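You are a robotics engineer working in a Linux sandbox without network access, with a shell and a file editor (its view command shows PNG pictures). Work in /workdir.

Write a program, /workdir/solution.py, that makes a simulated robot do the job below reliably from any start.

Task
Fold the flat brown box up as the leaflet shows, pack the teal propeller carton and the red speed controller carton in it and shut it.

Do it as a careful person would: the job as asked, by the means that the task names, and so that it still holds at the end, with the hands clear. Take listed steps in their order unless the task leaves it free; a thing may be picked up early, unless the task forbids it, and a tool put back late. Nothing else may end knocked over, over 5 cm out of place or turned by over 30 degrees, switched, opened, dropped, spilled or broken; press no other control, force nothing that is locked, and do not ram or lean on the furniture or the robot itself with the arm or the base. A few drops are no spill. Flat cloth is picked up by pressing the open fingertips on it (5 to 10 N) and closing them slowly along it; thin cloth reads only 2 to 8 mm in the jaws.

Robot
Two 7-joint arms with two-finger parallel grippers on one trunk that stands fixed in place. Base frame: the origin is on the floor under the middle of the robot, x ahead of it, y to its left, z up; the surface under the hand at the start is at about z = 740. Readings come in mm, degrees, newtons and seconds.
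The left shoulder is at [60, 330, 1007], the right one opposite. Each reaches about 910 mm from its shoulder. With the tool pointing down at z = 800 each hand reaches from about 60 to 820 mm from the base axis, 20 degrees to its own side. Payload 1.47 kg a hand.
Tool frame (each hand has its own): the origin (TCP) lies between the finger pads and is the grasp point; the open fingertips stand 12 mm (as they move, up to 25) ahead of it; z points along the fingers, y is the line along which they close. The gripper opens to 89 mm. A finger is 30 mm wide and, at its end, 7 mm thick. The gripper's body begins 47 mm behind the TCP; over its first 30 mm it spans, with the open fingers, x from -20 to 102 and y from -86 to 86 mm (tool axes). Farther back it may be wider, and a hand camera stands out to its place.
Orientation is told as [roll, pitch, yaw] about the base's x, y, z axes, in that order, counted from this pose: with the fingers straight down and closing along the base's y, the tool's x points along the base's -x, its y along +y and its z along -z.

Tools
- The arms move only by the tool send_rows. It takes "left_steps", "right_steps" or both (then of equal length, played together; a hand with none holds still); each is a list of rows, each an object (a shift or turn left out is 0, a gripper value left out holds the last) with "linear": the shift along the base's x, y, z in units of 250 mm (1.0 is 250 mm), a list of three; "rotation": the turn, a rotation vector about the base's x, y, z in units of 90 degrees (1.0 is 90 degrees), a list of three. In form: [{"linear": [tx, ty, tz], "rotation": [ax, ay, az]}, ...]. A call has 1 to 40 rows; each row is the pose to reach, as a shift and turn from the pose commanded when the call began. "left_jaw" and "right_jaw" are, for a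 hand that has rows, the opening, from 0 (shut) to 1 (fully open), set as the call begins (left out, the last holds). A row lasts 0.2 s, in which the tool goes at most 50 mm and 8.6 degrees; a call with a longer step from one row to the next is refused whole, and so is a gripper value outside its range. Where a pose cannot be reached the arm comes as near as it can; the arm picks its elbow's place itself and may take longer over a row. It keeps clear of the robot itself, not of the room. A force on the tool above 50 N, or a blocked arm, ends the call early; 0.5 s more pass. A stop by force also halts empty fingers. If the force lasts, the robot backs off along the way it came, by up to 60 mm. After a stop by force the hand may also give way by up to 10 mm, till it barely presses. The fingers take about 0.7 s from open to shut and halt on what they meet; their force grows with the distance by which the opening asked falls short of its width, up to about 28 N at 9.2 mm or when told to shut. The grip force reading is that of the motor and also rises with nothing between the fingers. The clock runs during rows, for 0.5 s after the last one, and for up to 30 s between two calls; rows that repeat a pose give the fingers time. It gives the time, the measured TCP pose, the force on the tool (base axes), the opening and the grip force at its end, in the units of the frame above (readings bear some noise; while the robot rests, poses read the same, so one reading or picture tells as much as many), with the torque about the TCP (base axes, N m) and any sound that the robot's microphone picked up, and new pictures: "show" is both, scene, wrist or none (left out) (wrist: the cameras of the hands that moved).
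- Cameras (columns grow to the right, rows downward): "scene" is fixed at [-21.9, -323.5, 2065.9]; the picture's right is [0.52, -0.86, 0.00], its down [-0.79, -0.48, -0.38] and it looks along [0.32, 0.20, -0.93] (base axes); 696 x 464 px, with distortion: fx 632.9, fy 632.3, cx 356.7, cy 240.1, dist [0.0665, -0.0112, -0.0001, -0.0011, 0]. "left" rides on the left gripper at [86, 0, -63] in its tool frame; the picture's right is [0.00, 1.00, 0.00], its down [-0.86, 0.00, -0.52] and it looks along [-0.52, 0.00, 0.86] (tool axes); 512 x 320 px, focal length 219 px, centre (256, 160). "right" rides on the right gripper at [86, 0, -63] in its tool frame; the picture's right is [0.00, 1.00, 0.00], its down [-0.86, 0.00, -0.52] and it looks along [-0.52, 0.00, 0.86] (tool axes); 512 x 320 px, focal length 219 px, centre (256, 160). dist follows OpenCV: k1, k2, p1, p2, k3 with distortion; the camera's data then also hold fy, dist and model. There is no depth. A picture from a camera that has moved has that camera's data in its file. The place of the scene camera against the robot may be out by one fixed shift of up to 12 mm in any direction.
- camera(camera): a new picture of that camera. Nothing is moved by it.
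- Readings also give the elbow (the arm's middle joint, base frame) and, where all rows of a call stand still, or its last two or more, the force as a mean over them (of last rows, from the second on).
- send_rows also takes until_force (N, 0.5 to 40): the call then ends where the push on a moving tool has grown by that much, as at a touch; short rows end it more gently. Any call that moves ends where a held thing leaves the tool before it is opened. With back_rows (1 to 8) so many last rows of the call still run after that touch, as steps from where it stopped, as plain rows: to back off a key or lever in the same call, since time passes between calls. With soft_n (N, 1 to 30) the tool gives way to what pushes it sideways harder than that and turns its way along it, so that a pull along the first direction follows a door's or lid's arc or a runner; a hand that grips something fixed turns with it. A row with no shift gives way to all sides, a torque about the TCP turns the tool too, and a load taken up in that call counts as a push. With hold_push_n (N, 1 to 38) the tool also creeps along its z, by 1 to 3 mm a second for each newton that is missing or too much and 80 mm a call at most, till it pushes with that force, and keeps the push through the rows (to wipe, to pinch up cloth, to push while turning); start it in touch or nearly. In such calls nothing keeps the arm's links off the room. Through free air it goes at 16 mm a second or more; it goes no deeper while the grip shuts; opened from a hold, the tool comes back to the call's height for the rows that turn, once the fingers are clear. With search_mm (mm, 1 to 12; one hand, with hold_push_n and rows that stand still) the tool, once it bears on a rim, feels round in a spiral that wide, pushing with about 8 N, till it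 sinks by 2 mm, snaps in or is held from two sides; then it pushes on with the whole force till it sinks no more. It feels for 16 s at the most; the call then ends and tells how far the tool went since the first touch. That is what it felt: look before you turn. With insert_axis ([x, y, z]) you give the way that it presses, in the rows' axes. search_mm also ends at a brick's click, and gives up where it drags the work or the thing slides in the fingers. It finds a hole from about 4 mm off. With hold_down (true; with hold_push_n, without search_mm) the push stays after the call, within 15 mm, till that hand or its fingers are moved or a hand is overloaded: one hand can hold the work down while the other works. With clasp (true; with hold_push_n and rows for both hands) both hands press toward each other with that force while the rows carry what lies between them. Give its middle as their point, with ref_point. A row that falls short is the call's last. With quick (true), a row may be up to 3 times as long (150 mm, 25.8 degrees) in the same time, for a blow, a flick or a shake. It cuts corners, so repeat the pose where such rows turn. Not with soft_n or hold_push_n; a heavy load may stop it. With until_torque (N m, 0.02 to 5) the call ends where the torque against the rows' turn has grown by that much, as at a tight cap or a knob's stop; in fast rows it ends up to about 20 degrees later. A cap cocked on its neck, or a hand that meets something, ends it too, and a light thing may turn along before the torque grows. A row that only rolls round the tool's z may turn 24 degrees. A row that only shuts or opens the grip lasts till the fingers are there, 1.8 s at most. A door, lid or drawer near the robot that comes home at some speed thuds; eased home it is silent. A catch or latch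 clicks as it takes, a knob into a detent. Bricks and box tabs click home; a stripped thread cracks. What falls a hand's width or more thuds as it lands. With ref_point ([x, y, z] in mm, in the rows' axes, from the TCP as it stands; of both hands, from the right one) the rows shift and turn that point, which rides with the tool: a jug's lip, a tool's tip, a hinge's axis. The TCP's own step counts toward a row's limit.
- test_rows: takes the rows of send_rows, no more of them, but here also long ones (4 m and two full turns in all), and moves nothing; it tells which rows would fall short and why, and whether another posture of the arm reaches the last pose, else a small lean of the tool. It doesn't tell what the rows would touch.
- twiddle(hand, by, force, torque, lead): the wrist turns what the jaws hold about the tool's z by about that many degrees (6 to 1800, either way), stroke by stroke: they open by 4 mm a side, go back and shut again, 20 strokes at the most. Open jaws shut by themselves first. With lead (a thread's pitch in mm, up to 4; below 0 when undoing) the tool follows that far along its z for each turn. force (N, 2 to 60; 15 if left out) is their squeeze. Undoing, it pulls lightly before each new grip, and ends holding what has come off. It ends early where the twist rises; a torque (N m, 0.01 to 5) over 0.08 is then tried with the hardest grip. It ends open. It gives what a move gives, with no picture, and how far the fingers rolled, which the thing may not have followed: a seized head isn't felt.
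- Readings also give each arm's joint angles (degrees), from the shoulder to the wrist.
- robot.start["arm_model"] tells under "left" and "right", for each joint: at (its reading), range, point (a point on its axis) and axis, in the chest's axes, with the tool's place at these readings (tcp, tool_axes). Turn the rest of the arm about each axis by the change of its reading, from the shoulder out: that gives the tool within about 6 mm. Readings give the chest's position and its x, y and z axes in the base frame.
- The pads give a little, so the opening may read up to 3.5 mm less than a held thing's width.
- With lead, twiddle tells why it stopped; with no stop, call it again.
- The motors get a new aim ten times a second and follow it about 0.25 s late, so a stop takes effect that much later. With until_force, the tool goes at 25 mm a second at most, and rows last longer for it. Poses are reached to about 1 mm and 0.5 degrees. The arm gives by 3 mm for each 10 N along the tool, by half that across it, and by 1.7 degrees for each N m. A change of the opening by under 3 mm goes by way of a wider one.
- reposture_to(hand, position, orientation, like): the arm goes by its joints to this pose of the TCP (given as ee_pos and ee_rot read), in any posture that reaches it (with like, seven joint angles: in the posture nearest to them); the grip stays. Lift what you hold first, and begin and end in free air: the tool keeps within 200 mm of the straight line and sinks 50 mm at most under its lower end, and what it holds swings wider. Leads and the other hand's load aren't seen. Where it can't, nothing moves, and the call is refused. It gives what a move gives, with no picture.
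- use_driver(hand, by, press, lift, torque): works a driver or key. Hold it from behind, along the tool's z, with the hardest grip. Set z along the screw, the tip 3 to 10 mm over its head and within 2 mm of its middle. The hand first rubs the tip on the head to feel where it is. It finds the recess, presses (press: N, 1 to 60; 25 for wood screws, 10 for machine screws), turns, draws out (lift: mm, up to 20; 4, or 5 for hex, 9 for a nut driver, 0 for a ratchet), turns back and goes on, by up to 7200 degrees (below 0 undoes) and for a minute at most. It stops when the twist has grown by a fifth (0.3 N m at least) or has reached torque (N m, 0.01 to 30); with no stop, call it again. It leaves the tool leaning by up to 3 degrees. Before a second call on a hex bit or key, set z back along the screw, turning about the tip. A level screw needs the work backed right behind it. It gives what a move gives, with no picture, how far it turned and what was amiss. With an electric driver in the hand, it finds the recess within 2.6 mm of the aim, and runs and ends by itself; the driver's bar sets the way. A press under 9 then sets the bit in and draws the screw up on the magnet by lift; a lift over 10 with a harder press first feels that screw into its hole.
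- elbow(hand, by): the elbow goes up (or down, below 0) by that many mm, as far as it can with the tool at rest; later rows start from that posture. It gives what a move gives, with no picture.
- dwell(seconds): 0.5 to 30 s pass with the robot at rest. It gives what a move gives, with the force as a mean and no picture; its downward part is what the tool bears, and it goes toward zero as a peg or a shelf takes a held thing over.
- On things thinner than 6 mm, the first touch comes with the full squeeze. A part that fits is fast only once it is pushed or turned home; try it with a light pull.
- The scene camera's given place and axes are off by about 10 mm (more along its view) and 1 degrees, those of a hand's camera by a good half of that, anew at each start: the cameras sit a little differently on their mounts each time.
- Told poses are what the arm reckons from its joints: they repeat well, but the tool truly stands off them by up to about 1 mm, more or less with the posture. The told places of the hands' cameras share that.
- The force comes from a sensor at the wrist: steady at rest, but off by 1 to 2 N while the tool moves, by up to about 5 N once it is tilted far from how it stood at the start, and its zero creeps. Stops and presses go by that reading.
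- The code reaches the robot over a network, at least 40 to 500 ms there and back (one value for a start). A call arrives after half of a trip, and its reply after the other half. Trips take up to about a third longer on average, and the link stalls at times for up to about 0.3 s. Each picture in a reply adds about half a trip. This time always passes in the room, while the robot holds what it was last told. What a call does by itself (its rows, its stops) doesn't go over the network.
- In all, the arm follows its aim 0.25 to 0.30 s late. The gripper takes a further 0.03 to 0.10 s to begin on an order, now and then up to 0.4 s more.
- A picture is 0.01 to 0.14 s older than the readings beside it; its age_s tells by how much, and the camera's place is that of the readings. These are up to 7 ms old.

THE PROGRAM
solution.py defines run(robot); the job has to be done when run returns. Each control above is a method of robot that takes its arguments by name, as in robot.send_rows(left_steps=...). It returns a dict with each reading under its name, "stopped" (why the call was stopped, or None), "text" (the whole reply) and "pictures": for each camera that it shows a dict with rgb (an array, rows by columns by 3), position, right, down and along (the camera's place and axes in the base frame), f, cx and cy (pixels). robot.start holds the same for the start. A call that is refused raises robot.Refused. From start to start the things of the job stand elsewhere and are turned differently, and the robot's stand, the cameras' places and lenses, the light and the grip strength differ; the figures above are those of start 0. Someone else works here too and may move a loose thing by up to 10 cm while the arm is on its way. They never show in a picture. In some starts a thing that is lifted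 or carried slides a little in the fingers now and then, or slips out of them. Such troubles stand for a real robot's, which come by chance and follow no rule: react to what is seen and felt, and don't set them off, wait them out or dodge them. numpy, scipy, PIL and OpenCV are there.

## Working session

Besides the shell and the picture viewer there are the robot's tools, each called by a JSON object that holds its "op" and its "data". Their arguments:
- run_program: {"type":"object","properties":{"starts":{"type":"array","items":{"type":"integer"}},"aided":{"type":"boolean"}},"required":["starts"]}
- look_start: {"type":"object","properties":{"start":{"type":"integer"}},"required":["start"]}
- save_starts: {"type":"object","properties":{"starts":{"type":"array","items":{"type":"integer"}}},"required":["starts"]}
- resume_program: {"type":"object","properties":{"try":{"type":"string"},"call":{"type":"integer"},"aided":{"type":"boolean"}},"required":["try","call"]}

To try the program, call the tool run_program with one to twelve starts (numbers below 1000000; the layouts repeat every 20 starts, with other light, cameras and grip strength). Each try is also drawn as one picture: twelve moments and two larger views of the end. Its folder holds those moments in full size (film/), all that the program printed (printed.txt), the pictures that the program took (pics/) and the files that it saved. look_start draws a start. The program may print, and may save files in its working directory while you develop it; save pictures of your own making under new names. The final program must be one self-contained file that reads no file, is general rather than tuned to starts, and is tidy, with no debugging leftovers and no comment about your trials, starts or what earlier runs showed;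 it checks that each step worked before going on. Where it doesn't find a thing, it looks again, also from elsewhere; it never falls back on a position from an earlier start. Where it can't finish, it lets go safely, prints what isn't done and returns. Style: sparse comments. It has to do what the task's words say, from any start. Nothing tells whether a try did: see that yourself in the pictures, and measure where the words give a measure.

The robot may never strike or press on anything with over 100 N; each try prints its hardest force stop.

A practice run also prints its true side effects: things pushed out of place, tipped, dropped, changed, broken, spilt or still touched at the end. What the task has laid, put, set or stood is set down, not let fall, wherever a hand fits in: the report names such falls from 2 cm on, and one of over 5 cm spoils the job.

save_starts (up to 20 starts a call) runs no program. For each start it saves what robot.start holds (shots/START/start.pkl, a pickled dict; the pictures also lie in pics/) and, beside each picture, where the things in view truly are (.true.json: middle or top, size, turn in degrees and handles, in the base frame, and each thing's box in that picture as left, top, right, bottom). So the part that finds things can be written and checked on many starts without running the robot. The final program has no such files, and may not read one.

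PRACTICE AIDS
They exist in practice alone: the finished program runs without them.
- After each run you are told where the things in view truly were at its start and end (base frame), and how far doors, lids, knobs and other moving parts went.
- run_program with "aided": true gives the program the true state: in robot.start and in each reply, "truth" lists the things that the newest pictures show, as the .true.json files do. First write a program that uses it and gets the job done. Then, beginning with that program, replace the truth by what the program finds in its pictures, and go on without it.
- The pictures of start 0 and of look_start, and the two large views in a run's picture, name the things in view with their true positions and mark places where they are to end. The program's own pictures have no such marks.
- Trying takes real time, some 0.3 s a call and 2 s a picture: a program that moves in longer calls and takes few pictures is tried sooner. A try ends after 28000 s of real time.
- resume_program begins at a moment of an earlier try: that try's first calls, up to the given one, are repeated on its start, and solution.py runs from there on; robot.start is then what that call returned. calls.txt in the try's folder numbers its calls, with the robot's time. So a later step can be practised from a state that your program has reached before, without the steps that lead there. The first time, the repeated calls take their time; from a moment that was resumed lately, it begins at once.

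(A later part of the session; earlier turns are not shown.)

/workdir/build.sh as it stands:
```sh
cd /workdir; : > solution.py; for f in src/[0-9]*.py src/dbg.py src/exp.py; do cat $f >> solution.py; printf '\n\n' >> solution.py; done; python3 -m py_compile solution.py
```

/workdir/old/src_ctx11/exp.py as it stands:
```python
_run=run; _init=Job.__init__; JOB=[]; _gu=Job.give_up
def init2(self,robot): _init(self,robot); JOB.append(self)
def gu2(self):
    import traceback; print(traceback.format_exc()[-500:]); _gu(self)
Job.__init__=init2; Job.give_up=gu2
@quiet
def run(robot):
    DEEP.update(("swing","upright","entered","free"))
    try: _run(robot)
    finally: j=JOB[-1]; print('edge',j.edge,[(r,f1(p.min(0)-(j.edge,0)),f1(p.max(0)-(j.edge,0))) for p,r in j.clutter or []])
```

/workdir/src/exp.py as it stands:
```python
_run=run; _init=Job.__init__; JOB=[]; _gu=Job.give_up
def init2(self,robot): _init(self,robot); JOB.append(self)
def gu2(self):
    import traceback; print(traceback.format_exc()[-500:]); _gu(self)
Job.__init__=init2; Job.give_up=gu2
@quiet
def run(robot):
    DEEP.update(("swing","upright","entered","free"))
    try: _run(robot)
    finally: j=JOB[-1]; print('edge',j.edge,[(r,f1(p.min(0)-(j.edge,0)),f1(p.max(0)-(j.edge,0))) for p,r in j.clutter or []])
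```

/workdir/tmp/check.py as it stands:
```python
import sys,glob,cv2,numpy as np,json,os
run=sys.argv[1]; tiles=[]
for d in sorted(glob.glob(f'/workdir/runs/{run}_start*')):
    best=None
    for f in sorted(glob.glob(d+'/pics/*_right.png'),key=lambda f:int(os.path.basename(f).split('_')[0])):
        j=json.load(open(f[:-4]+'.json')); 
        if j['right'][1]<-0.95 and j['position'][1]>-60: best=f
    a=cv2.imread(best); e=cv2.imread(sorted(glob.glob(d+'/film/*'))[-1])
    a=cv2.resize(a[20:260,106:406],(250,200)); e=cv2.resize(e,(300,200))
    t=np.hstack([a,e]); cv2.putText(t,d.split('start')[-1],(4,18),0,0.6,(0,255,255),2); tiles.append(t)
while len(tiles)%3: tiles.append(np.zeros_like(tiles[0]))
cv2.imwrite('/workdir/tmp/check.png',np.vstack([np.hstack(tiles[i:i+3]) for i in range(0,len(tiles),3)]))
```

View /workdir/tmp/check.png

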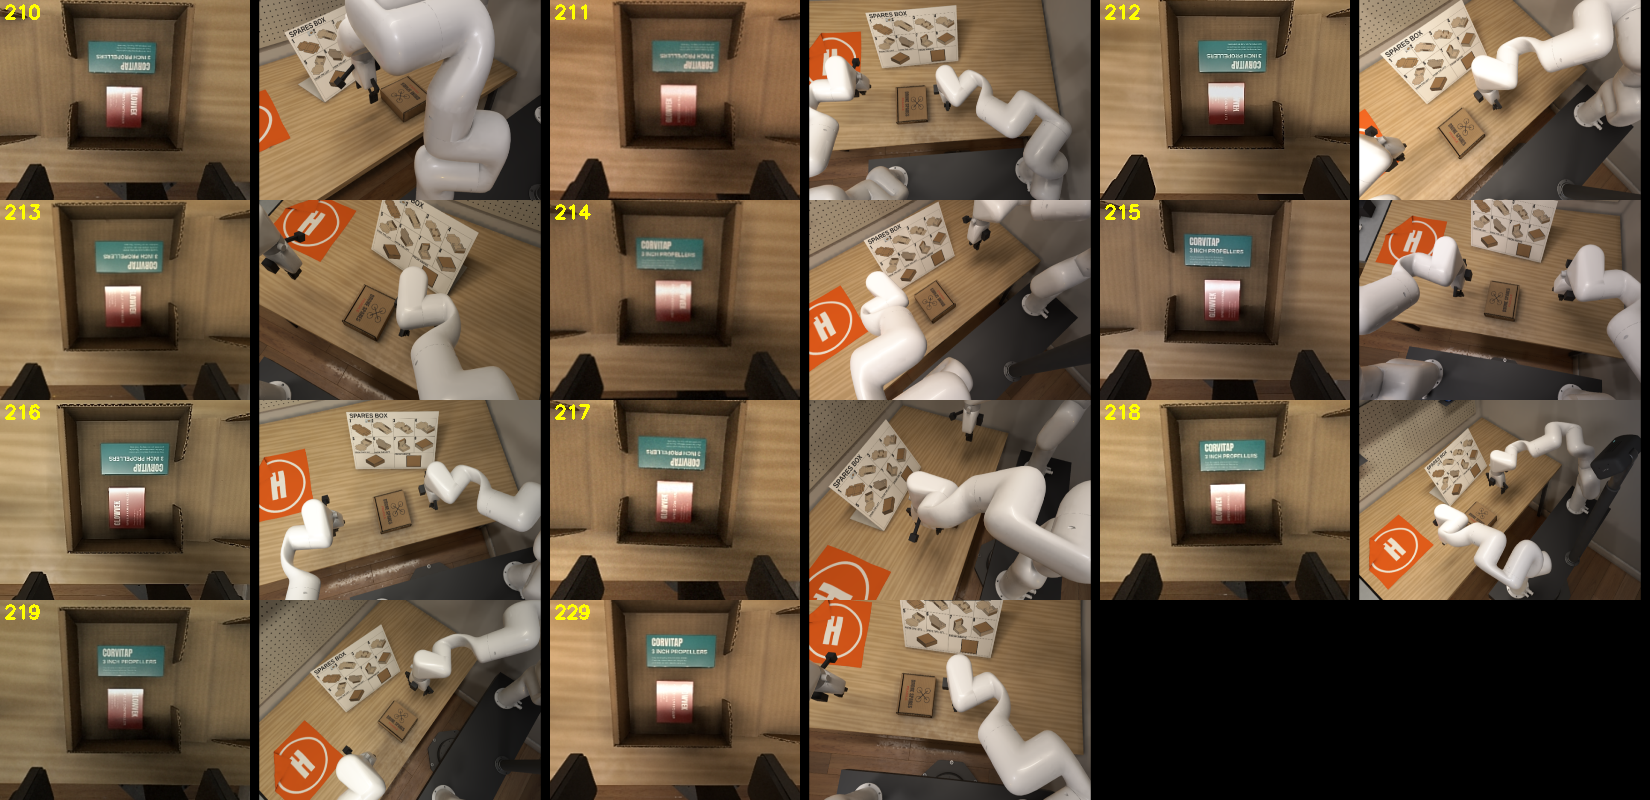

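```bash
cd /workdir && grep -n "#" solution.py | cut -c1-190; grep -n "open(\|truth\|pickle\|print(\|sleep" solution.py; python3 -m pyflakes solution.py 2>&1 | head; awk 'length>135' solution.py | wc -l; python3 - <<'E'
import ast,re
s=open('/workdir/solution.py').read(); t=ast.parse(s)
names=[n.name for n in ast.walk(t) if isinstance(n,(ast.FunctionDef,ast.ClassDef))]+[x.id for n in t.body if isinstance(n,ast.Assign) for g in n.targets for x in ast.walk(g) if isinstance(x,ast.Name)]
print('unused:',[n for n in names if len(re.findall(r'\b'+n+r'\b',s))<2])
E
cp solution.py old/solution_092.py
```

```text
18:READY = np.array([20.0, -25, 0, 140, 0, 50, 20])  # elbow up, the camera ahead of the hand
165:# The blank in its own frame (mm): u across, v toward the lid, the origin in the middle of the base.
380:# Kinds of mark: the channel, the half width of a dark band (0 for a step), the flanks, the usual contrast, a weight.
604:        if other(h) in self.pressing:  # a stop slackens both arms
739:        self.robot.dwell(seconds=0.5)  # the arm has to be still for the camera's told place to be that of the picture
762:    # ---- the box ----
843:    # ---- the cartons ----
920:    # ---- making room ----
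928:                v, high = Y, min(most, np.interp(x, (360, 395), (25, 95)))  # the near wing must not be under the shoulder
997:        if z > 8:  # too high for the card: a carton lies where none was seen
1064:    # ---- holding ----
1099:    # ---- folding ----
1237:            way = ((-165, 55), (-135, 55), (-110, 62), (-85, 63), (-65, 60), (-50, 56))  # the inner wall now stays bent
1333:    # ---- packing ----
1409:        R = attitude(-Y, np.clip(math.degrees(math.atan2(up @ cam, up[2])), 0, 30) * Y)  # let go at a lean, it topples flat
1458:    # ---- shutting ----
1525:            print(f"Stopped: {trouble}. Not done: {', '.join(name for name, _ in steps[k:])}.")
1529:    print("The box is folded, packed and shut.")
python3.13: No module named pyflakes
0
unused: ['run', 'FRONT']
```

{"op": "run_program", "data": {"starts": [220,221,222,223,224,225,226,227,228]}}

```text
start 220: the program ran to its end; ended at 853 s after 547 calls; force stops 1, the hardest at 50 N; side effects: none; picture: runs/093_start220/film.png
truly, at the start (base frame, mm): flat brown box middle [351.0, 137.0, 741.0], turned 180.0 degrees; teal propeller carton middle [636.0, -337.0, 750.0], turned -108.0 degrees; flat brown box inside top [351.0, 136.0, 743.0], turned 180.0 degrees; red speed controller carton middle [369.0, -232.0, 750.0], turned 106.0 degrees; flat brown box left side middle [462.0, 136.0, 741.0], turned to 0.0 degrees (shut 90.0, open 0.0); flat brown box left front ear middle [463.0, 239.0, 741.0], turned to -0.0 degrees (shut 90.0, open 0.0); flat brown box front wall middle [352.0, 239.0, 741.0], turned to -0.0 degrees (shut 90.0, open 0.0); flat brown box wall top middle [352.0, 266.0, 741.0], turned to -0.0 degrees (shut 90.0, open 0.0); flat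 brown box inner wall middle [352.0, 294.0, 741.0], turned to 0.0 degrees (shut 90.0, open 0.0); flat brown box left back ear middle [461.0, 36.0, 741.0], turned to 0.0 degrees (shut 90.0, open 0.0); flat brown box back wall middle [350.0, 36.0, 741.0], turned to -0.0 degrees (shut 90.0, open 0.0); box leaflet middle [673.0, 35.0, 873.0], turned -91.0 degrees; flat brown box right side middle [240.0, 138.0, 741.0], turned to -0.0 degrees (shut 90.0, open 0.0); flat brown box right front ear middle [241.0, 241.0, 741.0], turned to -0.0 degrees (shut 90.0, open 0.0); flat brown box right back ear middle [239.0, 38.0, 741.0], turned to 0.0 degrees (shut 90.0, open 0.0); flat brown box left lid wing middle [450.0, -64.0, 741.0], turned to 0.0 degrees (shut 90.0, open 0.0)
truly, at the end (base frame, mm): flat brown box middle [386.0, 175.0, 741.0], turned 179.0 degrees; flat brown box inside top [386.0, 173.0, 743.0], turned 179.0 degrees; flat brown box back wall middle [384.0, 97.0, 766.0], turned to 88.8 degrees (shut 90.0, open 0.0); flat brown box right back ear middle [325.0, 105.0, 766.0], turned to 94.6 degrees (shut 90.0, open 0.0); flat brown box left back ear middle [444.0, 105.0, 766.0], turned to 100.0 degrees (shut 90.0, open 0.0); flat brown box lid middle [386.0, 169.0, 791.0], turned to 90.5 degrees (shut 90.0, open 0.0); flat brown box right lid wing middle [303.0, 174.0, 773.0], turned to 88.2 degrees (shut 90.0, open 0.0); flat brown box left lid wing middle [467.0, 170.0, 773.0], turned to 92.1 degrees (shut 90.0, open 0.0); flat brown box right side middle [299.0, 177.0, 766.0], turned to 89.0 degrees (shut 90.0, open 0.0); flat brown box left side middle [473.0, 173.0, 766.0], turned to 89.0 degrees (shut 90.0, open 0.0); flat brown box wall top middle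 [388.0, 248.0, 791.0], turned to 77.3 degrees (shut 90.0, open 0.0); flat brown box left front ear middle [445.0, 247.0, 767.0], turned to 89.6 degrees (shut 90.0, open 0.0); flat brown box front wall middle [388.0, 251.0, 766.0], turned to 89.6 degrees (shut 90.0, open 0.0); flat brown box lid flap middle [387.0, 240.0, 772.0], turned to 89.4 degrees (shut 90.0, open 0.0); flat brown box inner wall middle [388.0, 244.0, 768.0], turned to 101.7 degrees (shut 90.0, open 0.0); flat brown box right front ear middle [330.0, 249.0, 767.0], turned to 89.6 degrees (shut 90.0, open 0.0)
truly, parts that move: flat brown box left side turns from 90 (shut) to 0 (open) degrees: 0 at the start, 0 to 160.4 on the way, 89 at the end; flat brown box left front ear turns from 90 (shut) to 0 (open) degrees: -0 at the start, -76 to 172.1 on the way, 89.6 at the end; flat brown box front wall turns from 90 (shut) to 0 (open) degrees: -0 at the start, -0.2 to 90.9 on the way, 89.6 at the end; flat brown box wall top turns from 90 (shut) to 0 (open) degrees: -0 at the start, -0 to 80.4 on the way, 77.3 at the end; flat brown box inner wall turns from 90 (shut) to 0 (open) degrees: 0 at the start, 0 to 122.9 on the way, 101.7 at the end; flat brown box left back ear turns from 90 (shut) to 0 (open) degrees: 0 at the start, -76 to 172 on the way, 100 at the end; flat brown box back wall turns from 90 (shut) to 0 (open) degrees: -0 at the start, -0 to 90.7 on the way, 88.8 at the end; flat brown box right side turns from 90 (shut) to 0 (open) degrees: -0 at the start, -0.1 to 160.4 on the way, 89 at the end
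The box is folded, packed and shut.

start 221: the program ran to its end; ended at 868 s after 539 calls; force stops 2, the hardest at 50 N; side effects: none; picture: runs/093_start221/film.png
truly, at the start (base frame, mm): flat brown box middle [425.0, 166.0, 741.0], turned -159.0 degrees; teal propeller carton middle [442.0, -257.0, 750.0], turned 1.0 degrees; flat brown box inside top [426.0, 165.0, 743.0], turned -159.0 degrees; red speed controller carton middle [346.0, -147.0, 750.0], turned 86.0 degrees; flat brown box right side middle [321.0, 127.0, 741.0], turned to 0.0 degrees (shut 90.0, open 0.0); flat brown box right back ear middle [357.0, 33.0, 741.0], turned to 0.0 degrees (shut 90.0, open 0.0); flat brown box right front ear middle [286.0, 223.0, 741.0], turned to -0.0 degrees (shut 90.0, open 0.0); flat brown box back wall middle [461.0, 72.0, 741.0], turned to -0.0 degrees (shut 90.0, open 0.0); flat brown box front wall middle [390.0, 261.0, 741.0], turned to -0.0 degrees (shut 90.0, open 0.0); flat brown box right lid wing middle [401.0, -57.0, 741.0], turned to 0.0 degrees (shut 90.0, open 0.0); flat brown box lid flap middle [527.0, -104.0, 741.0], turned to 0.0 degrees (shut 90.0, open 0.0); flat brown box wall top middle [380.0, 287.0, 741.0], turned to -0.0 degrees (shut 90.0, open 0.0); flat brown box inner wall middle [371.0, 313.0, 741.0], turned to 0.0 degrees (shut 90.0, open 0.0); flat brown box left side middle [530.0, 205.0, 741.0], turned to 0.0 degrees (shut 90.0, open 0.0); flat brown box lid middle [495.0, -18.0, 741.0], turned to 0.0 degrees (shut 90.0, open 0.0); flat brown box left back ear middle [565.0, 111.0, 741.0], turned to 0.0 degrees (shut 90.0, open 0.0)
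truly, at the end (base frame, mm): flat brown box middle [434.0, 231.0, 741.0], turned 180.0 degrees; flat brown box inside top [434.0, 229.0, 743.0], turned 180.0 degrees; flat brown box back wall middle [433.0, 153.0, 766.0], turned to 88.3 degrees (shut 90.0, open 0.0); flat brown box right back ear middle [374.0, 161.0, 766.0], turned to 96.3 degrees (shut 90.0, open 0.0); flat brown box left back ear middle [493.0, 160.0, 766.0], turned to 96.4 degrees (shut 90.0, open 0.0); flat brown box wall top middle [435.0, 304.0, 791.0], turned to 78.5 degrees (shut 90.0, open 0.0); flat brown box lid middle [434.0, 224.0, 791.0], turned to 91.1 degrees (shut 90.0, open 0.0); flat brown box front wall middle [435.0, 308.0, 766.0], turned to 89.5 degrees (shut 90.0, open 0.0); flat brown box lid flap middle [435.0, 296.0, 772.0], turned to 88.7 degrees (shut 90.0, open 0.0); flat brown box inner wall middle [435.0, 300.0, 768.0], turned to 100.5 degrees (shut 90.0, open 0.0); flat brown box left front ear middle [492.0, 304.0, 767.0], turned to 89.6 degrees (shut 90.0, open 0.0); flat brown box right front ear middle [377.0, 305.0, 767.0], turned to 89.6 degrees (shut 90.0, open 0.0); flat brown box right lid wing middle [352.0, 228.0, 773.0], turned to 89.2 degrees (shut 90.0, open 0.0); flat brown box left lid wing middle [515.0, 227.0, 773.0], turned to 92.3 degrees (shut 90.0, open 0.0); flat brown box right side middle [347.0, 231.0, 766.0], turned to 89.0 degrees (shut 90.0, open 0.0); flat brown box left side middle [521.0, 230.0, 766.0], turned to 89.0 degrees (shut 90.0, open 0.0)
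truly, parts that move: flat brown box right side turns from 90 (shut) to 0 (open) degrees: 0 at the start, 0 to 160.6 on the way, 89 at the end; flat brown box right back ear turns from 90 (shut) to 0 (open) degrees: 0 at the start, -76.6 to 172.1 on the way, 96.3 at the end; flat brown box right front ear turns from 90 (shut) to 0 (open) degrees: -0 at the start, -76.6 to 172.1 on the way, 89.6 at the end; flat brown box back wall turns from 90 (shut) to 0 (open) degrees: -0 at the start, -0 to 90.9 on the way, 88.3 at the end; flat brown box front wall turns from 90 (shut) to 0 (open) degrees: -0 at the start, -0.2 to 91.1 on the way, 89.5 at the end; flat brown box right lid wing turns from 90 (shut) to 0 (open) degrees: 0 at the start, 0 to 170.1 on the way, 89.2 at the end; flat brown box lid flap turns from 90 (shut) to 0 (open) degrees: 0 at the start, -1.1 to 133.1 on the way, 88.7 at the end; flat brown box wall top turns from 90 (shut) to 0 (open) degrees: -0 at the start, -0 to 80.9 on the way, 78.5 at the end
The box is folded, packed and shut.

start 222: the program ran to its end; ended at 831 s after 481 calls; force stops 0; side effects: none; picture: runs/093_start222/film.png
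truly, at the start (base frame, mm): flat brown box middle [415.0, 276.0, 741.0], turned 169.0 degrees; teal propeller carton middle [351.0, -166.0, 750.0], turned -170.0 degrees; flat brown box inside top [415.0, 275.0, 743.0], turned 169.0 degrees; red speed controller carton middle [511.0, -147.0, 750.0], turned 169.0 degrees; flat brown box lid flap middle [358.0, -7.0, 741.0], turned to 0.0 degrees (shut 90.0, open 0.0); flat brown box left lid wing middle [475.0, 60.0, 741.0], turned to 0.0 degrees (shut 90.0, open 0.0); flat brown box lid middle [376.0, 83.0, 741.0], turned to 0.0 degrees (shut 90.0, open 0.0); flat brown box right side middle [306.0, 298.0, 741.0], turned to 0.0 degrees (shut 90.0, open 0.0); flat brown box front wall middle [435.0, 375.0, 741.0], turned to -0.0 degrees (shut 90.0, open 0.0); flat brown box right front ear middle [327.0, 399.0, 741.0], turned to -0.0 degrees (shut 90.0, open 0.0); flat brown box wall top middle [441.0, 403.0, 741.0], turned to -0.0 degrees (shut 90.0, open 0.0); flat brown box back wall middle [395.0, 177.0, 741.0], turned to -0.0 degrees (shut 90.0, open 0.0); flat brown box inner wall middle [446.0, 430.0, 741.0], turned to 0.0 degrees (shut 90.0, open 0.0); flat brown box right back ear middle [287.0, 199.0, 741.0], turned to 0.0 degrees (shut 90.0, open 0.0); flat brown box left back ear middle [504.0, 156.0, 741.0], turned to 0.0 degrees (shut 90.0, open 0.0); flat brown box left side middle [524.0, 254.0, 741.0], turned to 0.0 degrees (shut 90.0, open 0.0)
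truly, at the end (base frame, mm): flat brown box middle [412.0, 237.0, 741.0], turned 179.0 degrees; flat brown box inside top [412.0, 235.0, 743.0], turned 179.0 degrees; flat brown box back wall middle [411.0, 159.0, 766.0], turned to 87.4 degrees (shut 90.0, open 0.0); flat brown box right back ear middle [352.0, 164.0, 766.0], turned to 89.8 degrees (shut 90.0, open 0.0); flat brown box left back ear middle [470.0, 163.0, 766.0], turned to 89.7 degrees (shut 90.0, open 0.0); flat brown box wall top middle [412.0, 310.0, 791.0], turned to 78.2 degrees (shut 90.0, open 0.0); flat brown box lid middle [412.0, 230.0, 791.0], turned to 92.0 degrees (shut 90.0, open 0.0); flat brown box front wall middle [412.0, 313.0, 766.0], turned to 89.5 degrees (shut 90.0, open 0.0); flat brown box lid flap middle [412.0, 302.0, 772.0], turned to 87.6 degrees (shut 90.0, open 0.0); flat brown box left front ear middle [470.0, 310.0, 766.0], turned to 89.6 degrees (shut 90.0, open 0.0); flat brown box inner wall middle [412.0, 306.0, 768.0], turned to 100.8 degrees (shut 90.0, open 0.0); flat brown box right lid wing middle [329.0, 234.0, 772.0], turned to 89.3 degrees (shut 90.0, open 0.0); flat brown box left lid wing middle [493.0, 232.0, 773.0], turned to 93.0 degrees (shut 90.0, open 0.0); flat brown box right front ear middle [355.0, 311.0, 766.0], turned to 89.6 degrees (shut 90.0, open 0.0); flat brown box right side middle [325.0, 238.0, 766.0], turned to 89.1 degrees (shut 90.0, open 0.0); flat brown box left side middle [498.0, 236.0, 766.0], turned to 89.2 degrees (shut 90.0, open 0.0)
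truly, parts that move: flat brown box lid flap turns from 90 (shut) to 0 (open) degrees: 0 at the start, -1 to 133.7 on the way, 87.6 at the end; flat brown box left lid wing turns from 90 (shut) to 0 (open) degrees: 0 at the start, 0 to 172 on the way, 93 at the end; flat brown box lid turns from 90 (shut) to 0 (open) degrees: 0 at the start, -1 to 92 on the way, 92 at the end; flat brown box right side turns from 90 (shut) to 0 (open) degrees: 0 at the start, 0 to 160.3 on the way, 89.1 at the end; flat brown box front wall turns from 90 (shut) to 0 (open) degrees: -0 at the start, -0.2 to 91.6 on the way, 89.5 at the end; flat brown box right front ear turns from 90 (shut) to 0 (open) degrees: -0 at the start, -75.7 to 172 on the way, 89.6 at the end; flat brown box wall top turns from 90 (shut) to 0 (open) degrees: -0 at the start, -0 to 80.9 on the way, 78.2 at the end; flat brown box back wall turns from 90 (shut) to 0 (open) degrees: -0 at the start, -0 to 90.6 on the way, 87.4 at the end
The box is folded, packed and shut.

start 223: the program ran to its end; ended at 923 s after 534 calls; force stops 0; side effects: none; picture: runs/093_start223/film.png
truly, at the start (base frame, mm): flat brown box middle [541.0, 257.0, 741.0], turned 156.0 degrees; teal propeller carton middle [591.0, -156.0, 750.0], turned 140.0 degrees; flat brown box inside top [540.0, 256.0, 743.0], turned 156.0 degrees; red speed controller carton middle [475.0, -171.0, 750.0], turned 8.0 degrees; flat brown box right side middle [439.0, 303.0, 741.0], turned to 0.0 degrees (shut 90.0, open 0.0); flat brown box right back ear middle [398.0, 211.0, 741.0], turned to 0.0 degrees (shut 90.0, open 0.0); flat brown box back wall middle [499.0, 165.0, 741.0], turned to -0.0 degrees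 (shut 90.0, open 0.0); flat brown box right front ear middle [481.0, 396.0, 741.0], turned to -0.0 degrees (shut 90.0, open 0.0); flat brown box front wall middle [582.0, 350.0, 741.0], turned to -0.0 degrees (shut 90.0, open 0.0); flat brown box wall top middle [593.0, 375.0, 741.0], turned to -0.0 degrees (shut 90.0, open 0.0); flat brown box right lid wing middle [367.0, 116.0, 741.0], turned to 0.0 degrees (shut 90.0, open 0.0); flat brown box left side middle [642.0, 212.0, 741.0], turned to 0.0 degrees (shut 90.0, open 0.0); flat brown box lid middle [460.0, 77.0, 741.0], turned to 0.0 degrees (shut 90.0, open 0.0); flat brown box left back ear middle [601.0, 120.0, 741.0], turned to 0.0 degrees (shut 90.0, open 0.0); flat brown box inner wall middle [604.0, 400.0, 741.0], turned to 0.0 degrees (shut 90.0, open 0.0); flat brown box lid flap middle [423.0, -6.0, 741.0], turned to 0.0 degrees (shut 90.0, open 0.0)
truly, at the end (base frame, mm): flat brown box middle [465.0, 198.0, 741.0], turned -180.0 degrees; flat brown box inside top [465.0, 196.0, 743.0], turned -180.0 degrees; flat brown box back wall middle [465.0, 120.0, 766.0], turned to 87.5 degrees (shut 90.0, open 0.0); flat brown box right back ear middle [406.0, 124.0, 766.0], turned to 90.3 degrees (shut 90.0, open 0.0); flat brown box left back ear middle [525.0, 125.0, 766.0], turned to 90.5 degrees (shut 90.0, open 0.0); flat brown box lid middle [465.0, 191.0, 791.0], turned to 91.9 degrees (shut 90.0, open 0.0); flat brown box wall top middle [464.0, 271.0, 791.0], turned to 77.2 degrees (shut 90.0, open 0.0); flat brown box right lid wing middle [382.0, 193.0, 773.0], turned to 89.0 degrees (shut 90.0, open 0.0); flat brown box left lid wing middle [546.0, 195.0, 773.0], turned to 93.1 degrees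 (shut 90.0, open 0.0); flat brown box right side middle [378.0, 197.0, 766.0], turned to 89.1 degrees (shut 90.0, open 0.0); flat brown box front wall middle [464.0, 275.0, 766.0], turned to 89.6 degrees (shut 90.0, open 0.0); flat brown box left side middle [551.0, 199.0, 766.0], turned to 89.1 degrees (shut 90.0, open 0.0); flat brown box inner wall middle [464.0, 268.0, 768.0], turned to 101.8 degrees (shut 90.0, open 0.0); flat brown box lid flap middle [464.0, 263.0, 772.0], turned to 87.7 degrees (shut 90.0, open 0.0); flat brown box right front ear middle [406.0, 271.0, 766.0], turned to 89.6 degrees (shut 90.0, open 0.0); flat brown box left front ear middle [522.0, 272.0, 766.0], turned to 89.6 degrees (shut 90.0, open 0.0)
truly, parts that move: flat brown box right side turns from 90 (shut) to 0 (open) degrees: 0 at the start, -2.9 to 160.5 on the way, 89.1 at the end; flat brown box right back ear turns from 90 (shut) to 0 (open) degrees: 0 at the start, -76.2 to 172.1 on the way, 90.3 at the end; flat brown box back wall turns from 90 (shut) to 0 (open) degrees: -0 at the start, -0 to 90.6 on the way, 87.5 at the end; flat brown box right front ear turns from 90 (shut) to 0 (open) degrees: -0 at the start, -76.3 to 172.1 on the way, 89.6 at the end; flat brown box front wall turns from 90 (shut) to 0 (open) degrees: -0 at the start, -0.2 to 91.5 on the way, 89.6 at the end; flat brown box wall top turns from 90 (shut) to 0 (open) degrees: -0 at the start, -0 to 80.8 on the way, 77.2 at the end; flat brown box right lid wing turns from 90 (shut) to 0 (open) degrees: 0 at the start, -0.4 to 169 on the way, 89 at the end; flat brown box left side turns from 90 (shut) to 0 (open) degrees: 0 at the start, 0 to 160 on the way, 89.1 at the end
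The box is folded, packed and shut.

start 224: the program ran to its end; ended at 899 s after 470 calls; force stops 0; side effects: none; picture: runs/093_start224/film.png
truly, at the start (base frame, mm): flat brown box middle [411.0, 163.0, 741.0], turned 7.0 degrees; teal propeller carton middle [511.0, -212.0, 750.0], turned -48.0 degrees; flat brown box inside top [411.0, 165.0, 743.0], turned 7.0 degrees; red speed controller carton middle [391.0, -289.0, 750.0], turned 107.0 degrees; flat brown box front wall middle [423.0, 63.0, 741.0], turned to -0.0 degrees (shut 90.0, open 0.0); flat brown box right side middle [522.0, 176.0, 741.0], turned to 0.0 degrees (shut 90.0, open 0.0); flat brown box wall top middle [426.0, 35.0, 741.0], turned to -0.0 degrees (shut 90.0, open 0.0); flat brown box right front ear middle [533.0, 74.0, 741.0], turned to -0.0 degrees (shut 90.0, open 0.0); flat brown box back wall middle [400.0, 264.0, 741.0], turned to -0.0 degrees (shut 90.0, open 0.0); flat brown box left side middle [301.0, 150.0, 741.0], turned to 0.0 degrees (shut 90.0, open 0.0); flat brown box inner wall middle [429.0, 8.0, 741.0], turned to -0.0 degrees (shut 90.0, open 0.0); flat brown box right back ear middle [510.0, 276.0, 741.0], turned to 0.0 degrees (shut 90.0, open 0.0); flat brown box left front ear middle [313.0, 49.0, 741.0], turned to -0.0 degrees (shut 90.0, open 0.0); flat brown box left back ear middle [289.0, 251.0, 741.0], turned to 0.0 degrees (shut 90.0, open 0.0); flat brown box lid middle [389.0, 359.0, 741.0], turned to 0.0 degrees (shut 90.0, open 0.0); flat brown box right lid wing middle [488.0, 374.0, 741.0], turned to 0.0 degrees (shut 90.0, open 0.0)
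truly, at the end (base frame, mm): flat brown box middle [369.0, 29.0, 741.0], turned -1.0 degrees; flat brown box back wall middle [370.0, 107.0, 766.0], turned to 87.4 degrees (shut 90.0, open 0.0); flat brown box lid middle [369.0, 37.0, 791.0], turned to 92.0 degrees (shut 90.0, open 0.0); flat brown box right lid wing middle [450.0, 32.0, 772.0], turned to 93.9 degrees (shut 90.0, open 0.0); flat brown box left side middle [283.0, 31.0, 766.0], turned to 89.2 degrees (shut 90.0, open 0.0); flat brown box right side middle [456.0, 28.0, 766.0], turned to 89.2 degrees (shut 90.0, open 0.0); flat brown box wall top middle [368.0, -44.0, 791.0], turned to 78.8 degrees (shut 90.0, open 0.0); flat brown box front wall middle [368.0, -47.0, 766.0], turned to 89.5 degrees (shut 90.0, open 0.0); flat brown box inner wall middle [368.0, -40.0, 768.0], turned to 100.2 degrees (shut 90.0, open 0.0); flat brown box lid flap middle [368.0, -36.0, 772.0], turned to 87.6 degrees (shut 90.0, open 0.0); box leaflet middle [758.0, -14.0, 873.0], turned -74.0 degrees
truly, parts that move: flat brown box front wall turns from 90 (shut) to 0 (open) degrees: -0 at the start, -0.2 to 90.8 on the way, 89.5 at the end; flat brown box right side turns from 90 (shut) to 0 (open) degrees: 0 at the start, 0 to 160.4 on the way, 89.2 at the end; flat brown box wall top turns from 90 (shut) to 0 (open) degrees: -0 at the start, -0 to 80.9 on the way, 78.8 at the end; flat brown box right front ear turns from 90 (shut) to 0 (open) degrees: -0 at the start, -76.2 to 172.1 on the way, 89.6 at the end; flat brown box back wall turns from 90 (shut) to 0 (open) degrees: -0 at the start, -0 to 90.6 on the way, 87.4 at the end; flat brown box left side turns from 90 (shut) to 0 (open) degrees: 0 at the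 start, 0 to 160.4 on the way, 89.2 at the end; flat brown box inner wall turns from 90 (shut) to 0 (open) degrees: -0 at the start, -0 to 127.1 on the way, 100.2 at the end; flat brown box right back ear turns from 90 (shut) to 0 (open) degrees: 0 at the start, -76.1 to 172.1 on the way, 90.1 at the end
The box is folded, packed and shut.

start 225: the program ran to its end; ended at 979 s after 601 calls; force stops 0; side effects: none; picture: runs/093_start225/film.png
truly, at the start (base frame, mm): flat brown box middle [624.0, 290.0, 741.0], turned -179.0 degrees; teal propeller carton middle [616.0, -267.0, 750.0], turned -167.0 degrees; flat brown box inside top [624.0, 289.0, 743.0], turned -179.0 degrees; red speed controller carton middle [628.0, -143.0, 750.0], turned -115.0 degrees; flat brown box right back ear middle [515.0, 187.0, 741.0], turned to 0.0 degrees (shut 90.0, open 0.0); flat brown box right side middle [513.0, 288.0, 741.0], turned to 0.0 degrees (shut 90.0, open 0.0); flat brown box right lid wing middle [528.0, 88.0, 741.0], turned to 0.0 degrees (shut 90.0, open 0.0); flat brown box right front ear middle [511.0, 390.0, 741.0], turned to -0.0 degrees (shut 90.0, open 0.0); flat brown box back wall middle [626.0, 189.0, 741.0], turned to -0.0 degrees (shut 90.0, open 0.0); flat brown box lid flap middle [630.0, 2.0, 741.0], turned to 0.0 degrees (shut 90.0, open 0.0); flat brown box lid middle [628.0, 93.0, 741.0], turned to 0.0 degrees (shut 90.0, open 0.0); flat brown box front wall middle [622.0, 392.0, 741.0], turned to -0.0 degrees (shut 90.0, open 0.0); flat brown box wall top middle [621.0, 419.0, 741.0], turned to -0.0 degrees (shut 90.0, open 0.0); flat brown box inner wall middle [620.0, 447.0, 741.0], turned to 0.0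 degrees (shut 90.0, open 0.0); flat brown box left back ear middle [737.0, 192.0, 741.0], turned to 0.0 degrees (shut 90.0, open 0.0); flat brown box left side middle [735.0, 293.0, 741.0], turned to 0.0 degrees (shut 90.0, open 0.0)
truly, at the end (base frame, mm): flat brown box middle [521.0, 140.0, 741.0], turned -179.0 degrees; flat brown box inside top [521.0, 139.0, 743.0], turned -179.0 degrees; flat brown box back wall middle [522.0, 63.0, 766.0], turned to 87.5 degrees (shut 90.0, open 0.0); flat brown box right back ear middle [462.0, 67.0, 766.0], turned to 90.3 degrees (shut 90.0, open 0.0); flat brown box left back ear middle [581.0, 68.0, 766.0], turned to 90.3 degrees (shut 90.0, open 0.0); flat brown box lid middle [521.0, 133.0, 791.0], turned to 92.0 degrees (shut 90.0, open 0.0); flat brown box right lid wing middle [440.0, 136.0, 773.0], turned to 92.9 degrees (shut 90.0, open 0.0); flat brown box left lid wing middle [602.0, 137.0, 773.0], turned to 92.9 degrees (shut 90.0, open 0.0); flat brown box right side middle [434.0, 139.0, 766.0], turned to 89.1 degrees (shut 90.0, open 0.0); flat brown box left side middle [608.0, 141.0, 766.0], turned to 89.1 degrees (shut 90.0, open 0.0); flat brown box wall top middle [520.0, 214.0, 791.0], turned to 78.4 degrees (shut 90.0, open 0.0); flat brown box lid flap middle [520.0, 206.0, 772.0], turned to 87.6 degrees (shut 90.0, open 0.0); flat brown box inner wall middle [520.0, 210.0, 768.0], turned to 100.6 degrees (shut 90.0, open 0.0); flat brown box right front ear middle [463.0, 213.0, 766.0], turned to 89.6 degrees (shut 90.0, open 0.0); flat brown box front wall middle [520.0, 217.0, 766.0], turned to 89.5 degrees (shut 90.0, open 0.0); flat brown box left front ear middle [578.0, 214.0, 766.0],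 turned to 89.6 degrees (shut 90.0, open 0.0)
truly, parts that move: flat brown box right back ear turns from 90 (shut) to 0 (open) degrees: 0 at the start, -44.1 to 172.1 on the way, 90.3 at the end; flat brown box right side turns from 90 (shut) to 0 (open) degrees: 0 at the start, -0.2 to 151.6 on the way, 89.1 at the end; flat brown box right lid wing turns from 90 (shut) to 0 (open) degrees: 0 at the start, -0.1 to 171.5 on the way, 92.9 at the end; flat brown box right front ear turns from 90 (shut) to 0 (open) degrees: -0 at the start, -44.2 to 172 on the way, 89.6 at the end; flat brown box back wall turns from 90 (shut) to 0 (open) degrees: -0 at the start, -0 to 90.6 on the way, 87.5 at the end; flat brown box lid flap turns from 90 (shut) to 0 (open) degrees: 0 at the start, -0.8 to 132.2 on the way, 87.6 at the end; flat brown box lid turns from 90 (shut) to 0 (open) degrees: 0 at the start, -0.7 to 92 on the way, 92 at the end; flat brown box front wall turns from 90 (shut) to 0 (open) degrees: -0 at the start, -0.2 to 91.1 on the way, 89.5 at the end
The box is folded, packed and shut.

start 226: the program ran to its end; ended at 933 s after 518 calls; force stops 0; side effects: none; picture: runs/093_start226/film.png
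truly, at the start (base frame, mm): flat brown box middle [604.0, 266.0, 742.0], turned -6.0 degrees; teal propeller carton middle [478.0, -115.0, 750.0], turned -86.0 degrees; flat brown box inside top [604.0, 267.0, 743.0], turned -6.0 degrees; red speed controller carton middle [740.0, -172.0, 750.0], turned 77.0 degrees; flat brown box back wall middle [615.0, 366.0, 742.0], turned to 0.1 degrees (shut 90.0, open 0.0); flat brown box left side middle [493.0, 277.0, 742.0], turned to 0.0 degrees (shut 90.0, open 0.0); flat brown box front wall middle [593.0, 165.0, 742.0], turned to -0.0 degrees (shut 90.0, open 0.0); flat brown box left back ear middle [504.0, 377.0, 741.0], turned to 0.0 degrees (shut 90.0, open 0.0); flat brown box right side middle [714.0, 254.0, 742.0], turned to 0.0 degrees (shut 90.0, open 0.0); flat brown box right back ear middle [725.0, 354.0, 741.0], turned to 0.0 degrees (shut 90.0, open 0.0); flat brown box wall top middle [590.0, 137.0, 742.0], turned to 0.0 degrees (shut 90.0, open 0.0); flat brown box left front ear middle [482.0, 175.0, 742.0], turned to -0.0 degrees (shut 90.0, open 0.0); flat brown box right front ear middle [703.0, 152.0, 742.0], turned to -0.0 degrees (shut 90.0, open 0.0); flat brown box lid middle [625.0, 462.0, 742.0], turned to 0.2 degrees (shut 90.0, open 0.0); flat brown box inner wall middle [587.0, 110.0, 742.0], turned to 0.0 degrees (shut 90.0, open 0.0); flat brown box left lid wing middle [525.0, 475.0, 742.0], turned to -0.0 degrees (shut 90.0, open 0.0)
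truly, at the end (base frame, mm): flat brown box middle [471.0, 95.0, 741.0], turned 0.0 degrees; flat brown box back wall middle [472.0, 173.0, 766.0], turned to 87.4 degrees (shut 90.0, open 0.0); flat brown box lid middle [471.0, 102.0, 791.0], turned to 91.9 degrees (shut 90.0, open 0.0); flat brown box left lid wing middle [391.0, 99.0, 773.0], turned to 93.9 degrees (shut 90.0, open 0.0); flat brown box left side middle [384.0, 95.0, 766.0], turned to 89.2 degrees (shut 90.0, open 0.0); flat brown box right side middle [558.0, 95.0, 766.0], turned to 89.2 degrees (shut 90.0, open 0.0); flat brown box wall top middle [471.0, 21.0, 791.0], turned to 78.5 degrees (shut 90.0, open 0.0); flat brown box lid flap middle [471.0, 30.0, 772.0], turned to 87.7 degrees (shut 90.0, open 0.0); flat brown box inner wall middle [471.0, 25.0, 768.0], turned to 100.5 degrees (shut 90.0, open 0.0); flat brown box front wall middle [471.0, 18.0, 766.0], turned to 89.5 degrees (shut 90.0, open 0.0); box leaflet middle [908.0, 199.0, 873.0], turned -109.0 degrees
truly, parts that move: flat brown box back wall turns from 90 (shut) to 0 (open) degrees: 0.1 at the start, -0 to 90.6 on the way, 87.4 at the end; flat brown box left side turns from 90 (shut) to 0 (open) degrees: 0 at the start, -0.1 to 160.7 on the way, 89.2 at the end; flat brown box front wall turns from 90 (shut) to 0 (open) degrees: -0 at the start, -0.2 to 91.4 on the way, 89.5 at the end; flat brown box left back ear turns from 90 (shut) to 0 (open) degrees: 0 at the start, -77 to 172 on the way, 89.4 at the end; flat brown box right side turns from 90 (shut) to 0 (open) degrees: 0 at the start, 0 to 160.2 on the way, 89.2 at the end; flat brown box right back ear turns from 90 (shut) to 0 (open) degrees: 0 at the start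, -75.5 to 172 on the way, 89.4 at the end; flat brown box wall top turns from 90 (shut) to 0 (open) degrees: 0 at the start, 0 to 80.5 on the way, 78.5 at the end; flat brown box left front ear turns from 90 (shut) to 0 (open) degrees: -0 at the start, -77 to 172 on the way, 89.6 at the end
The box is folded, packed and shut.

start 227: the program ran to its end; ended at 907 s after 560 calls; force stops 1, the hardest at 50 N; side effects: none; picture: runs/093_start227/film.png
truly, at the start (base frame, mm): flat brown box middle [454.0, 142.0, 741.0], turned -152.0 degrees; teal propeller carton middle [604.0, -225.0, 750.0], turned -118.0 degrees; flat brown box inside top [455.0, 141.0, 743.0], turned -152.0 degrees; red speed controller carton middle [378.0, -196.0, 750.0], turned 174.0 degrees; flat brown box front wall middle [406.0, 232.0, 741.0], turned to -0.0 degrees (shut 90.0, open 0.0); flat brown box right side middle [356.0, 90.0, 741.0], turned to 0.0 degrees (shut 90.0, open 0.0); flat brown box back wall middle [502.0, 53.0, 741.0], turned to -0.0 degrees (shut 90.0, open 0.0); flat brown box wall top middle [393.0, 256.0, 741.0], turned to -0.0 degrees (shut 90.0, open 0.0); flat brown box left side middle [552.0, 195.0, 741.0], turned to 0.0 degrees (shut 90.0, open 0.0); flat brown box right front ear middle [308.0, 180.0, 741.0], turned to -0.0 degrees (shut 90.0, open 0.0); flat brown box inner wall middle [380.0, 280.0, 741.0], turned to 0.0 degrees (shut 90.0, open 0.0); flat brown box left front ear middle [504.0, 285.0, 741.0], turned to -0.0 degrees (shut 90.0, open 0.0); flat brown box right back ear middle [404.0, 1.0, 741.0], turned to 0.0 degrees (shut 90.0, open 0.0); flat brown box left back ear middle [600.0, 106.0, 741.0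], turned to 0.0 degrees (shut 90.0, open 0.0); flat brown box lid middle [548.0, -31.0, 741.0], turned to 0.0 degrees (shut 90.0, open 0.0); flat brown box right lid wing middle [460.0, -82.0, 741.0], turned to 0.0 degrees (shut 90.0, open 0.0)
truly, at the end (base frame, mm): flat brown box middle [503.0, 169.0, 741.0], turned -180.0 degrees; flat brown box inside top [503.0, 168.0, 743.0], turned -180.0 degrees; flat brown box back wall middle [503.0, 92.0, 766.0], turned to 87.4 degrees (shut 90.0, open 0.0); flat brown box right back ear middle [444.0, 96.0, 766.0], turned to 89.7 degrees (shut 90.0, open 0.0); flat brown box left back ear middle [562.0, 96.0, 766.0], turned to 89.6 degrees (shut 90.0, open 0.0); flat brown box lid middle [503.0, 162.0, 791.0], turned to 92.0 degrees (shut 90.0, open 0.0); flat brown box right lid wing middle [420.0, 165.0, 773.0], turned to 89.2 degrees (shut 90.0, open 0.0); flat brown box left lid wing middle [584.0, 166.0, 773.0], turned to 92.3 degrees (shut 90.0, open 0.0); flat brown box right side middle [416.0, 169.0, 766.0], turned to 89.1 degrees (shut 90.0, open 0.0); flat brown box left side middle [590.0, 170.0, 766.0], turned to 89.1 degrees (shut 90.0, open 0.0); flat brown box wall top middle [502.0, 243.0, 791.0], turned to 77.7 degrees (shut 90.0, open 0.0); flat brown box right front ear middle [445.0, 242.0, 766.0], turned to 89.6 degrees (shut 90.0, open 0.0); flat brown box front wall middle [502.0, 246.0, 766.0], turned to 89.6 degrees (shut 90.0, open 0.0); flat brown box inner wall middle [502.0, 239.0, 768.0], turned to 101.3 degrees (shut 90.0, open 0.0); flat brown box lid flap middle [502.0, 235.0, 772.0], turned to 87.6 degrees (shut 90.0, open 0.0); flat brown box left front ear middle [560.0, 243.0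, 766.0], turned to 89.6 degrees (shut 90.0, open 0.0)
truly, parts that move: flat brown box front wall turns from 90 (shut) to 0 (open) degrees: -0 at the start, -0.2 to 92.2 on the way, 89.6 at the end; flat brown box right side turns from 90 (shut) to 0 (open) degrees: 0 at the start, -0.1 to 160.2 on the way, 89.1 at the end; flat brown box back wall turns from 90 (shut) to 0 (open) degrees: -0 at the start, -0 to 90.6 on the way, 87.4 at the end; flat brown box wall top turns from 90 (shut) to 0 (open) degrees: -0 at the start, -0 to 80.3 on the way, 77.7 at the end; flat brown box left side turns from 90 (shut) to 0 (open) degrees: 0 at the start, 0 to 159.1 on the way, 89.1 at the end; flat brown box right front ear turns from 90 (shut) to 0 (open) degrees: -0 at the start, -75.6 to 172 on the way, 89.6 at the end; flat brown box inner wall turns from 90 (shut) to 0 (open) degrees: 0 at the start, 0 to 123.3 on the way, 101.3 at the end; flat brown box left front ear turns from 90 (shut) to 0 (open) degrees: -0 at the start, -70.6 to 172 on the way, 89.6 at the end
The box is folded, packed and shut.

start 228: the program ran to its end; ended at 1003 s after 542 calls; force stops 0; side effects: none; picture: runs/093_start228/film.png
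truly, at the start (base frame, mm): flat brown box middle [485.0, 188.0, 741.0], turned -176.0 degrees; teal propeller carton middle [389.0, -320.0, 750.0], turned -37.0 degrees; flat brown box inside top [485.0, 186.0, 743.0], turned -176.0 degrees; red speed controller carton middle [493.0, -232.0, 750.0], turned 114.0 degrees; flat brown box lid flap middle [504.0, -100.0, 741.0], turned to 0.0 degrees (shut 90.0, open 0.0); flat brown box right side middle [374.0, 181.0, 741.0], turned to 0.0 degrees (shut 90.0, open 0.0); flat brown box right front ear middle [368.0, 283.0, 741.0], turned to -0.0 degrees (shut 90.0, open 0.0); flat brown box front wall middle [479.0, 289.0, 741.0], turned to -0.0 degrees (shut 90.0, open 0.0); flat brown box wall top middle [477.0, 317.0, 741.0], turned to -0.0 degrees (shut 90.0, open 0.0); flat brown box right back ear middle [381.0, 80.0, 741.0], turned to 0.0 degrees (shut 90.0, open 0.0); flat brown box left lid wing middle [599.0, -5.0, 741.0], turned to 0.0 degrees (shut 90.0, open 0.0); flat brown box back wall middle [492.0, 87.0, 741.0], turned to -0.0 degrees (shut 90.0, open 0.0); flat brown box lid middle [498.0, -9.0, 741.0], turned to 0.0 degrees (shut 90.0, open 0.0); flat brown box inner wall middle [475.0, 344.0, 741.0], turned to 0.0 degrees (shut 90.0, open 0.0); flat brown box left side middle [596.0, 195.0, 741.0], turned to 0.0 degrees (shut 90.0, open 0.0); flat brown box left front ear middle [589.0, 297.0, 741.0], turned to -0.0 degrees (shut 90.0, open 0.0)
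truly, at the end (base frame, mm): flat brown box middle [440.0, 185.0, 741.0], turned -180.0 degrees; flat brown box inside top [440.0, 183.0, 743.0], turned -180.0 degrees; flat brown box back wall middle [440.0, 107.0, 766.0], turned to 87.6 degrees (shut 90.0, open 0.0); flat brown box right back ear middle [381.0, 112.0, 766.0], turned to 91.4 degrees (shut 90.0, open 0.0); flat brown box left back ear middle [499.0, 113.0, 766.0], turned to 91.6 degrees (shut 90.0, open 0.0); flat brown box lid middle [440.0, 178.0, 791.0], turned to 91.8 degrees (shut 90.0, open 0.0); flat brown box wall top middle [439.0, 258.0, 791.0], turned to 77.9 degrees (shut 90.0, open 0.0); flat brown box right lid wing middle [358.0, 181.0, 773.0], turned to 91.6 degrees (shut 90.0, open 0.0); flat brown box left lid wing middle [520.0, 181.0, 773.0], turned to 94.4 degrees (shut 90.0, open 0.0); flat brown box right side middle [353.0, 185.0, 766.0], turned to 89.1 degrees (shut 90.0, open 0.0); flat brown box left side middle [527.0, 185.0, 766.0], turned to 89.1 degrees (shut 90.0, open 0.0); flat brown box front wall middle [439.0, 262.0, 766.0], turned to 89.6 degrees (shut 90.0, open 0.0); flat brown box inner wall middle [439.0, 255.0, 768.0], turned to 101.1 degrees (shut 90.0, open 0.0); flat brown box lid flap middle [440.0, 250.0, 772.0], turned to 87.9 degrees (shut 90.0, open 0.0); flat brown box left front ear middle [497.0, 258.0, 766.0], turned to 89.6 degrees (shut 90.0, open 0.0); flat brown box right front ear middle [382.0, 258.0, 766.0], turned to 89.6 degrees (shut 90.0, open 0.0)
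truly, parts that move: flat brown box lid flap turns from 90 (shut) to 0 (open) degrees: 0 at the start, -0.4 to 133 on the way, 87.9 at the end; flat brown box right side turns from 90 (shut) to 0 (open) degrees: 0 at the start, 0 to 160.4 on the way, 89.1 at the end; flat brown box right front ear turns from 90 (shut) to 0 (open) degrees: -0 at the start, -76.2 to 172.1 on the way, 89.6 at the end; flat brown box front wall turns from 90 (shut) to 0 (open) degrees: -0 at the start, -0.2 to 92.3 on the way, 89.6 at the end; flat brown box wall top turns from 90 (shut) to 0 (open) degrees: -0 at the start, -0 to 80.6 on the way, 77.9 at the end; flat brown box right back ear turns from 90 (shut) to 0 (open) degrees: 0 at the start, -76.2 to 172.1 on the way, 91.4 at the end; flat brown box left lid wing turns from 90 (shut) to 0 (open) degrees: 0 at the start, 0 to 172 on the way, 94.4 at the end; flat brown box back wall turns from 90 (shut) to 0 (open) degrees: -0 at the start, -0 to 90.7 on the way, 87.6 at the end
The box is folded, packed and shut.
```

```bash
cd /workdir && python3 tmp/check.py 093 && for s in 220 221 227; do echo $s; grep -v "send_rows$\|dwell$\|camera$" runs/093_start$s/calls.txt | head; done; grep -n "FRONT\b" src/*.py
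```

```text
220
1 3.1 s reposture_to
2 7.4 s reposture_to
107 148.2 s reposture_to
423 669.7 s reposture_to
425 672.2 s reposture_to
427 674.7 s reposture_to
429 676.9 s reposture_to
467 732.8 s reposture_to
469 735.4 s reposture_to
471 737.8 s elbow
221
1 4.1 s reposture_to
2 8.1 s reposture_to
127 190.2 s reposture_to
227
1 4.0 s reposture_to
2 8.3 s reposture_to
152 217.2 s reposture_to
445 721.1 s reposture_to
497 803.2 s reposture_to
src/05_shape.py:8:FRONT, ROLL, FRONT_END = -76.5, -129.0, -178.0
```

View /workdir/tmp/check.png

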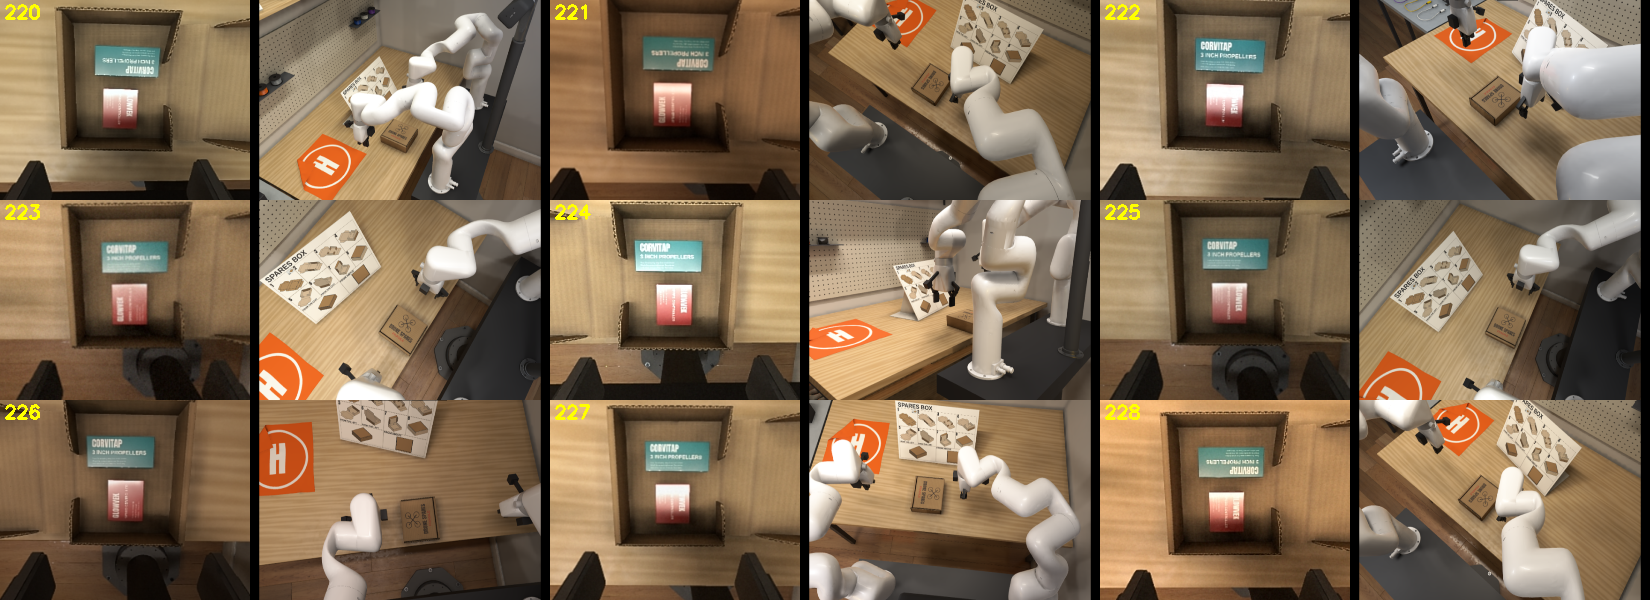

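```bash
cd /workdir && sed -i 's/^FRONT, ROLL, FRONT_END = -76.5, -129.0, -178.0/ROLL, FRONT_END = -129.0, -178.0/' src/05_shape.py && sed -i 's/DEEP.update(("swing","upright","entered","free"))/DEEP.update(("swing","upright","entered","free","ear","over"))/' src/exp.py && bash build.sh
```

```text
(no output)
```

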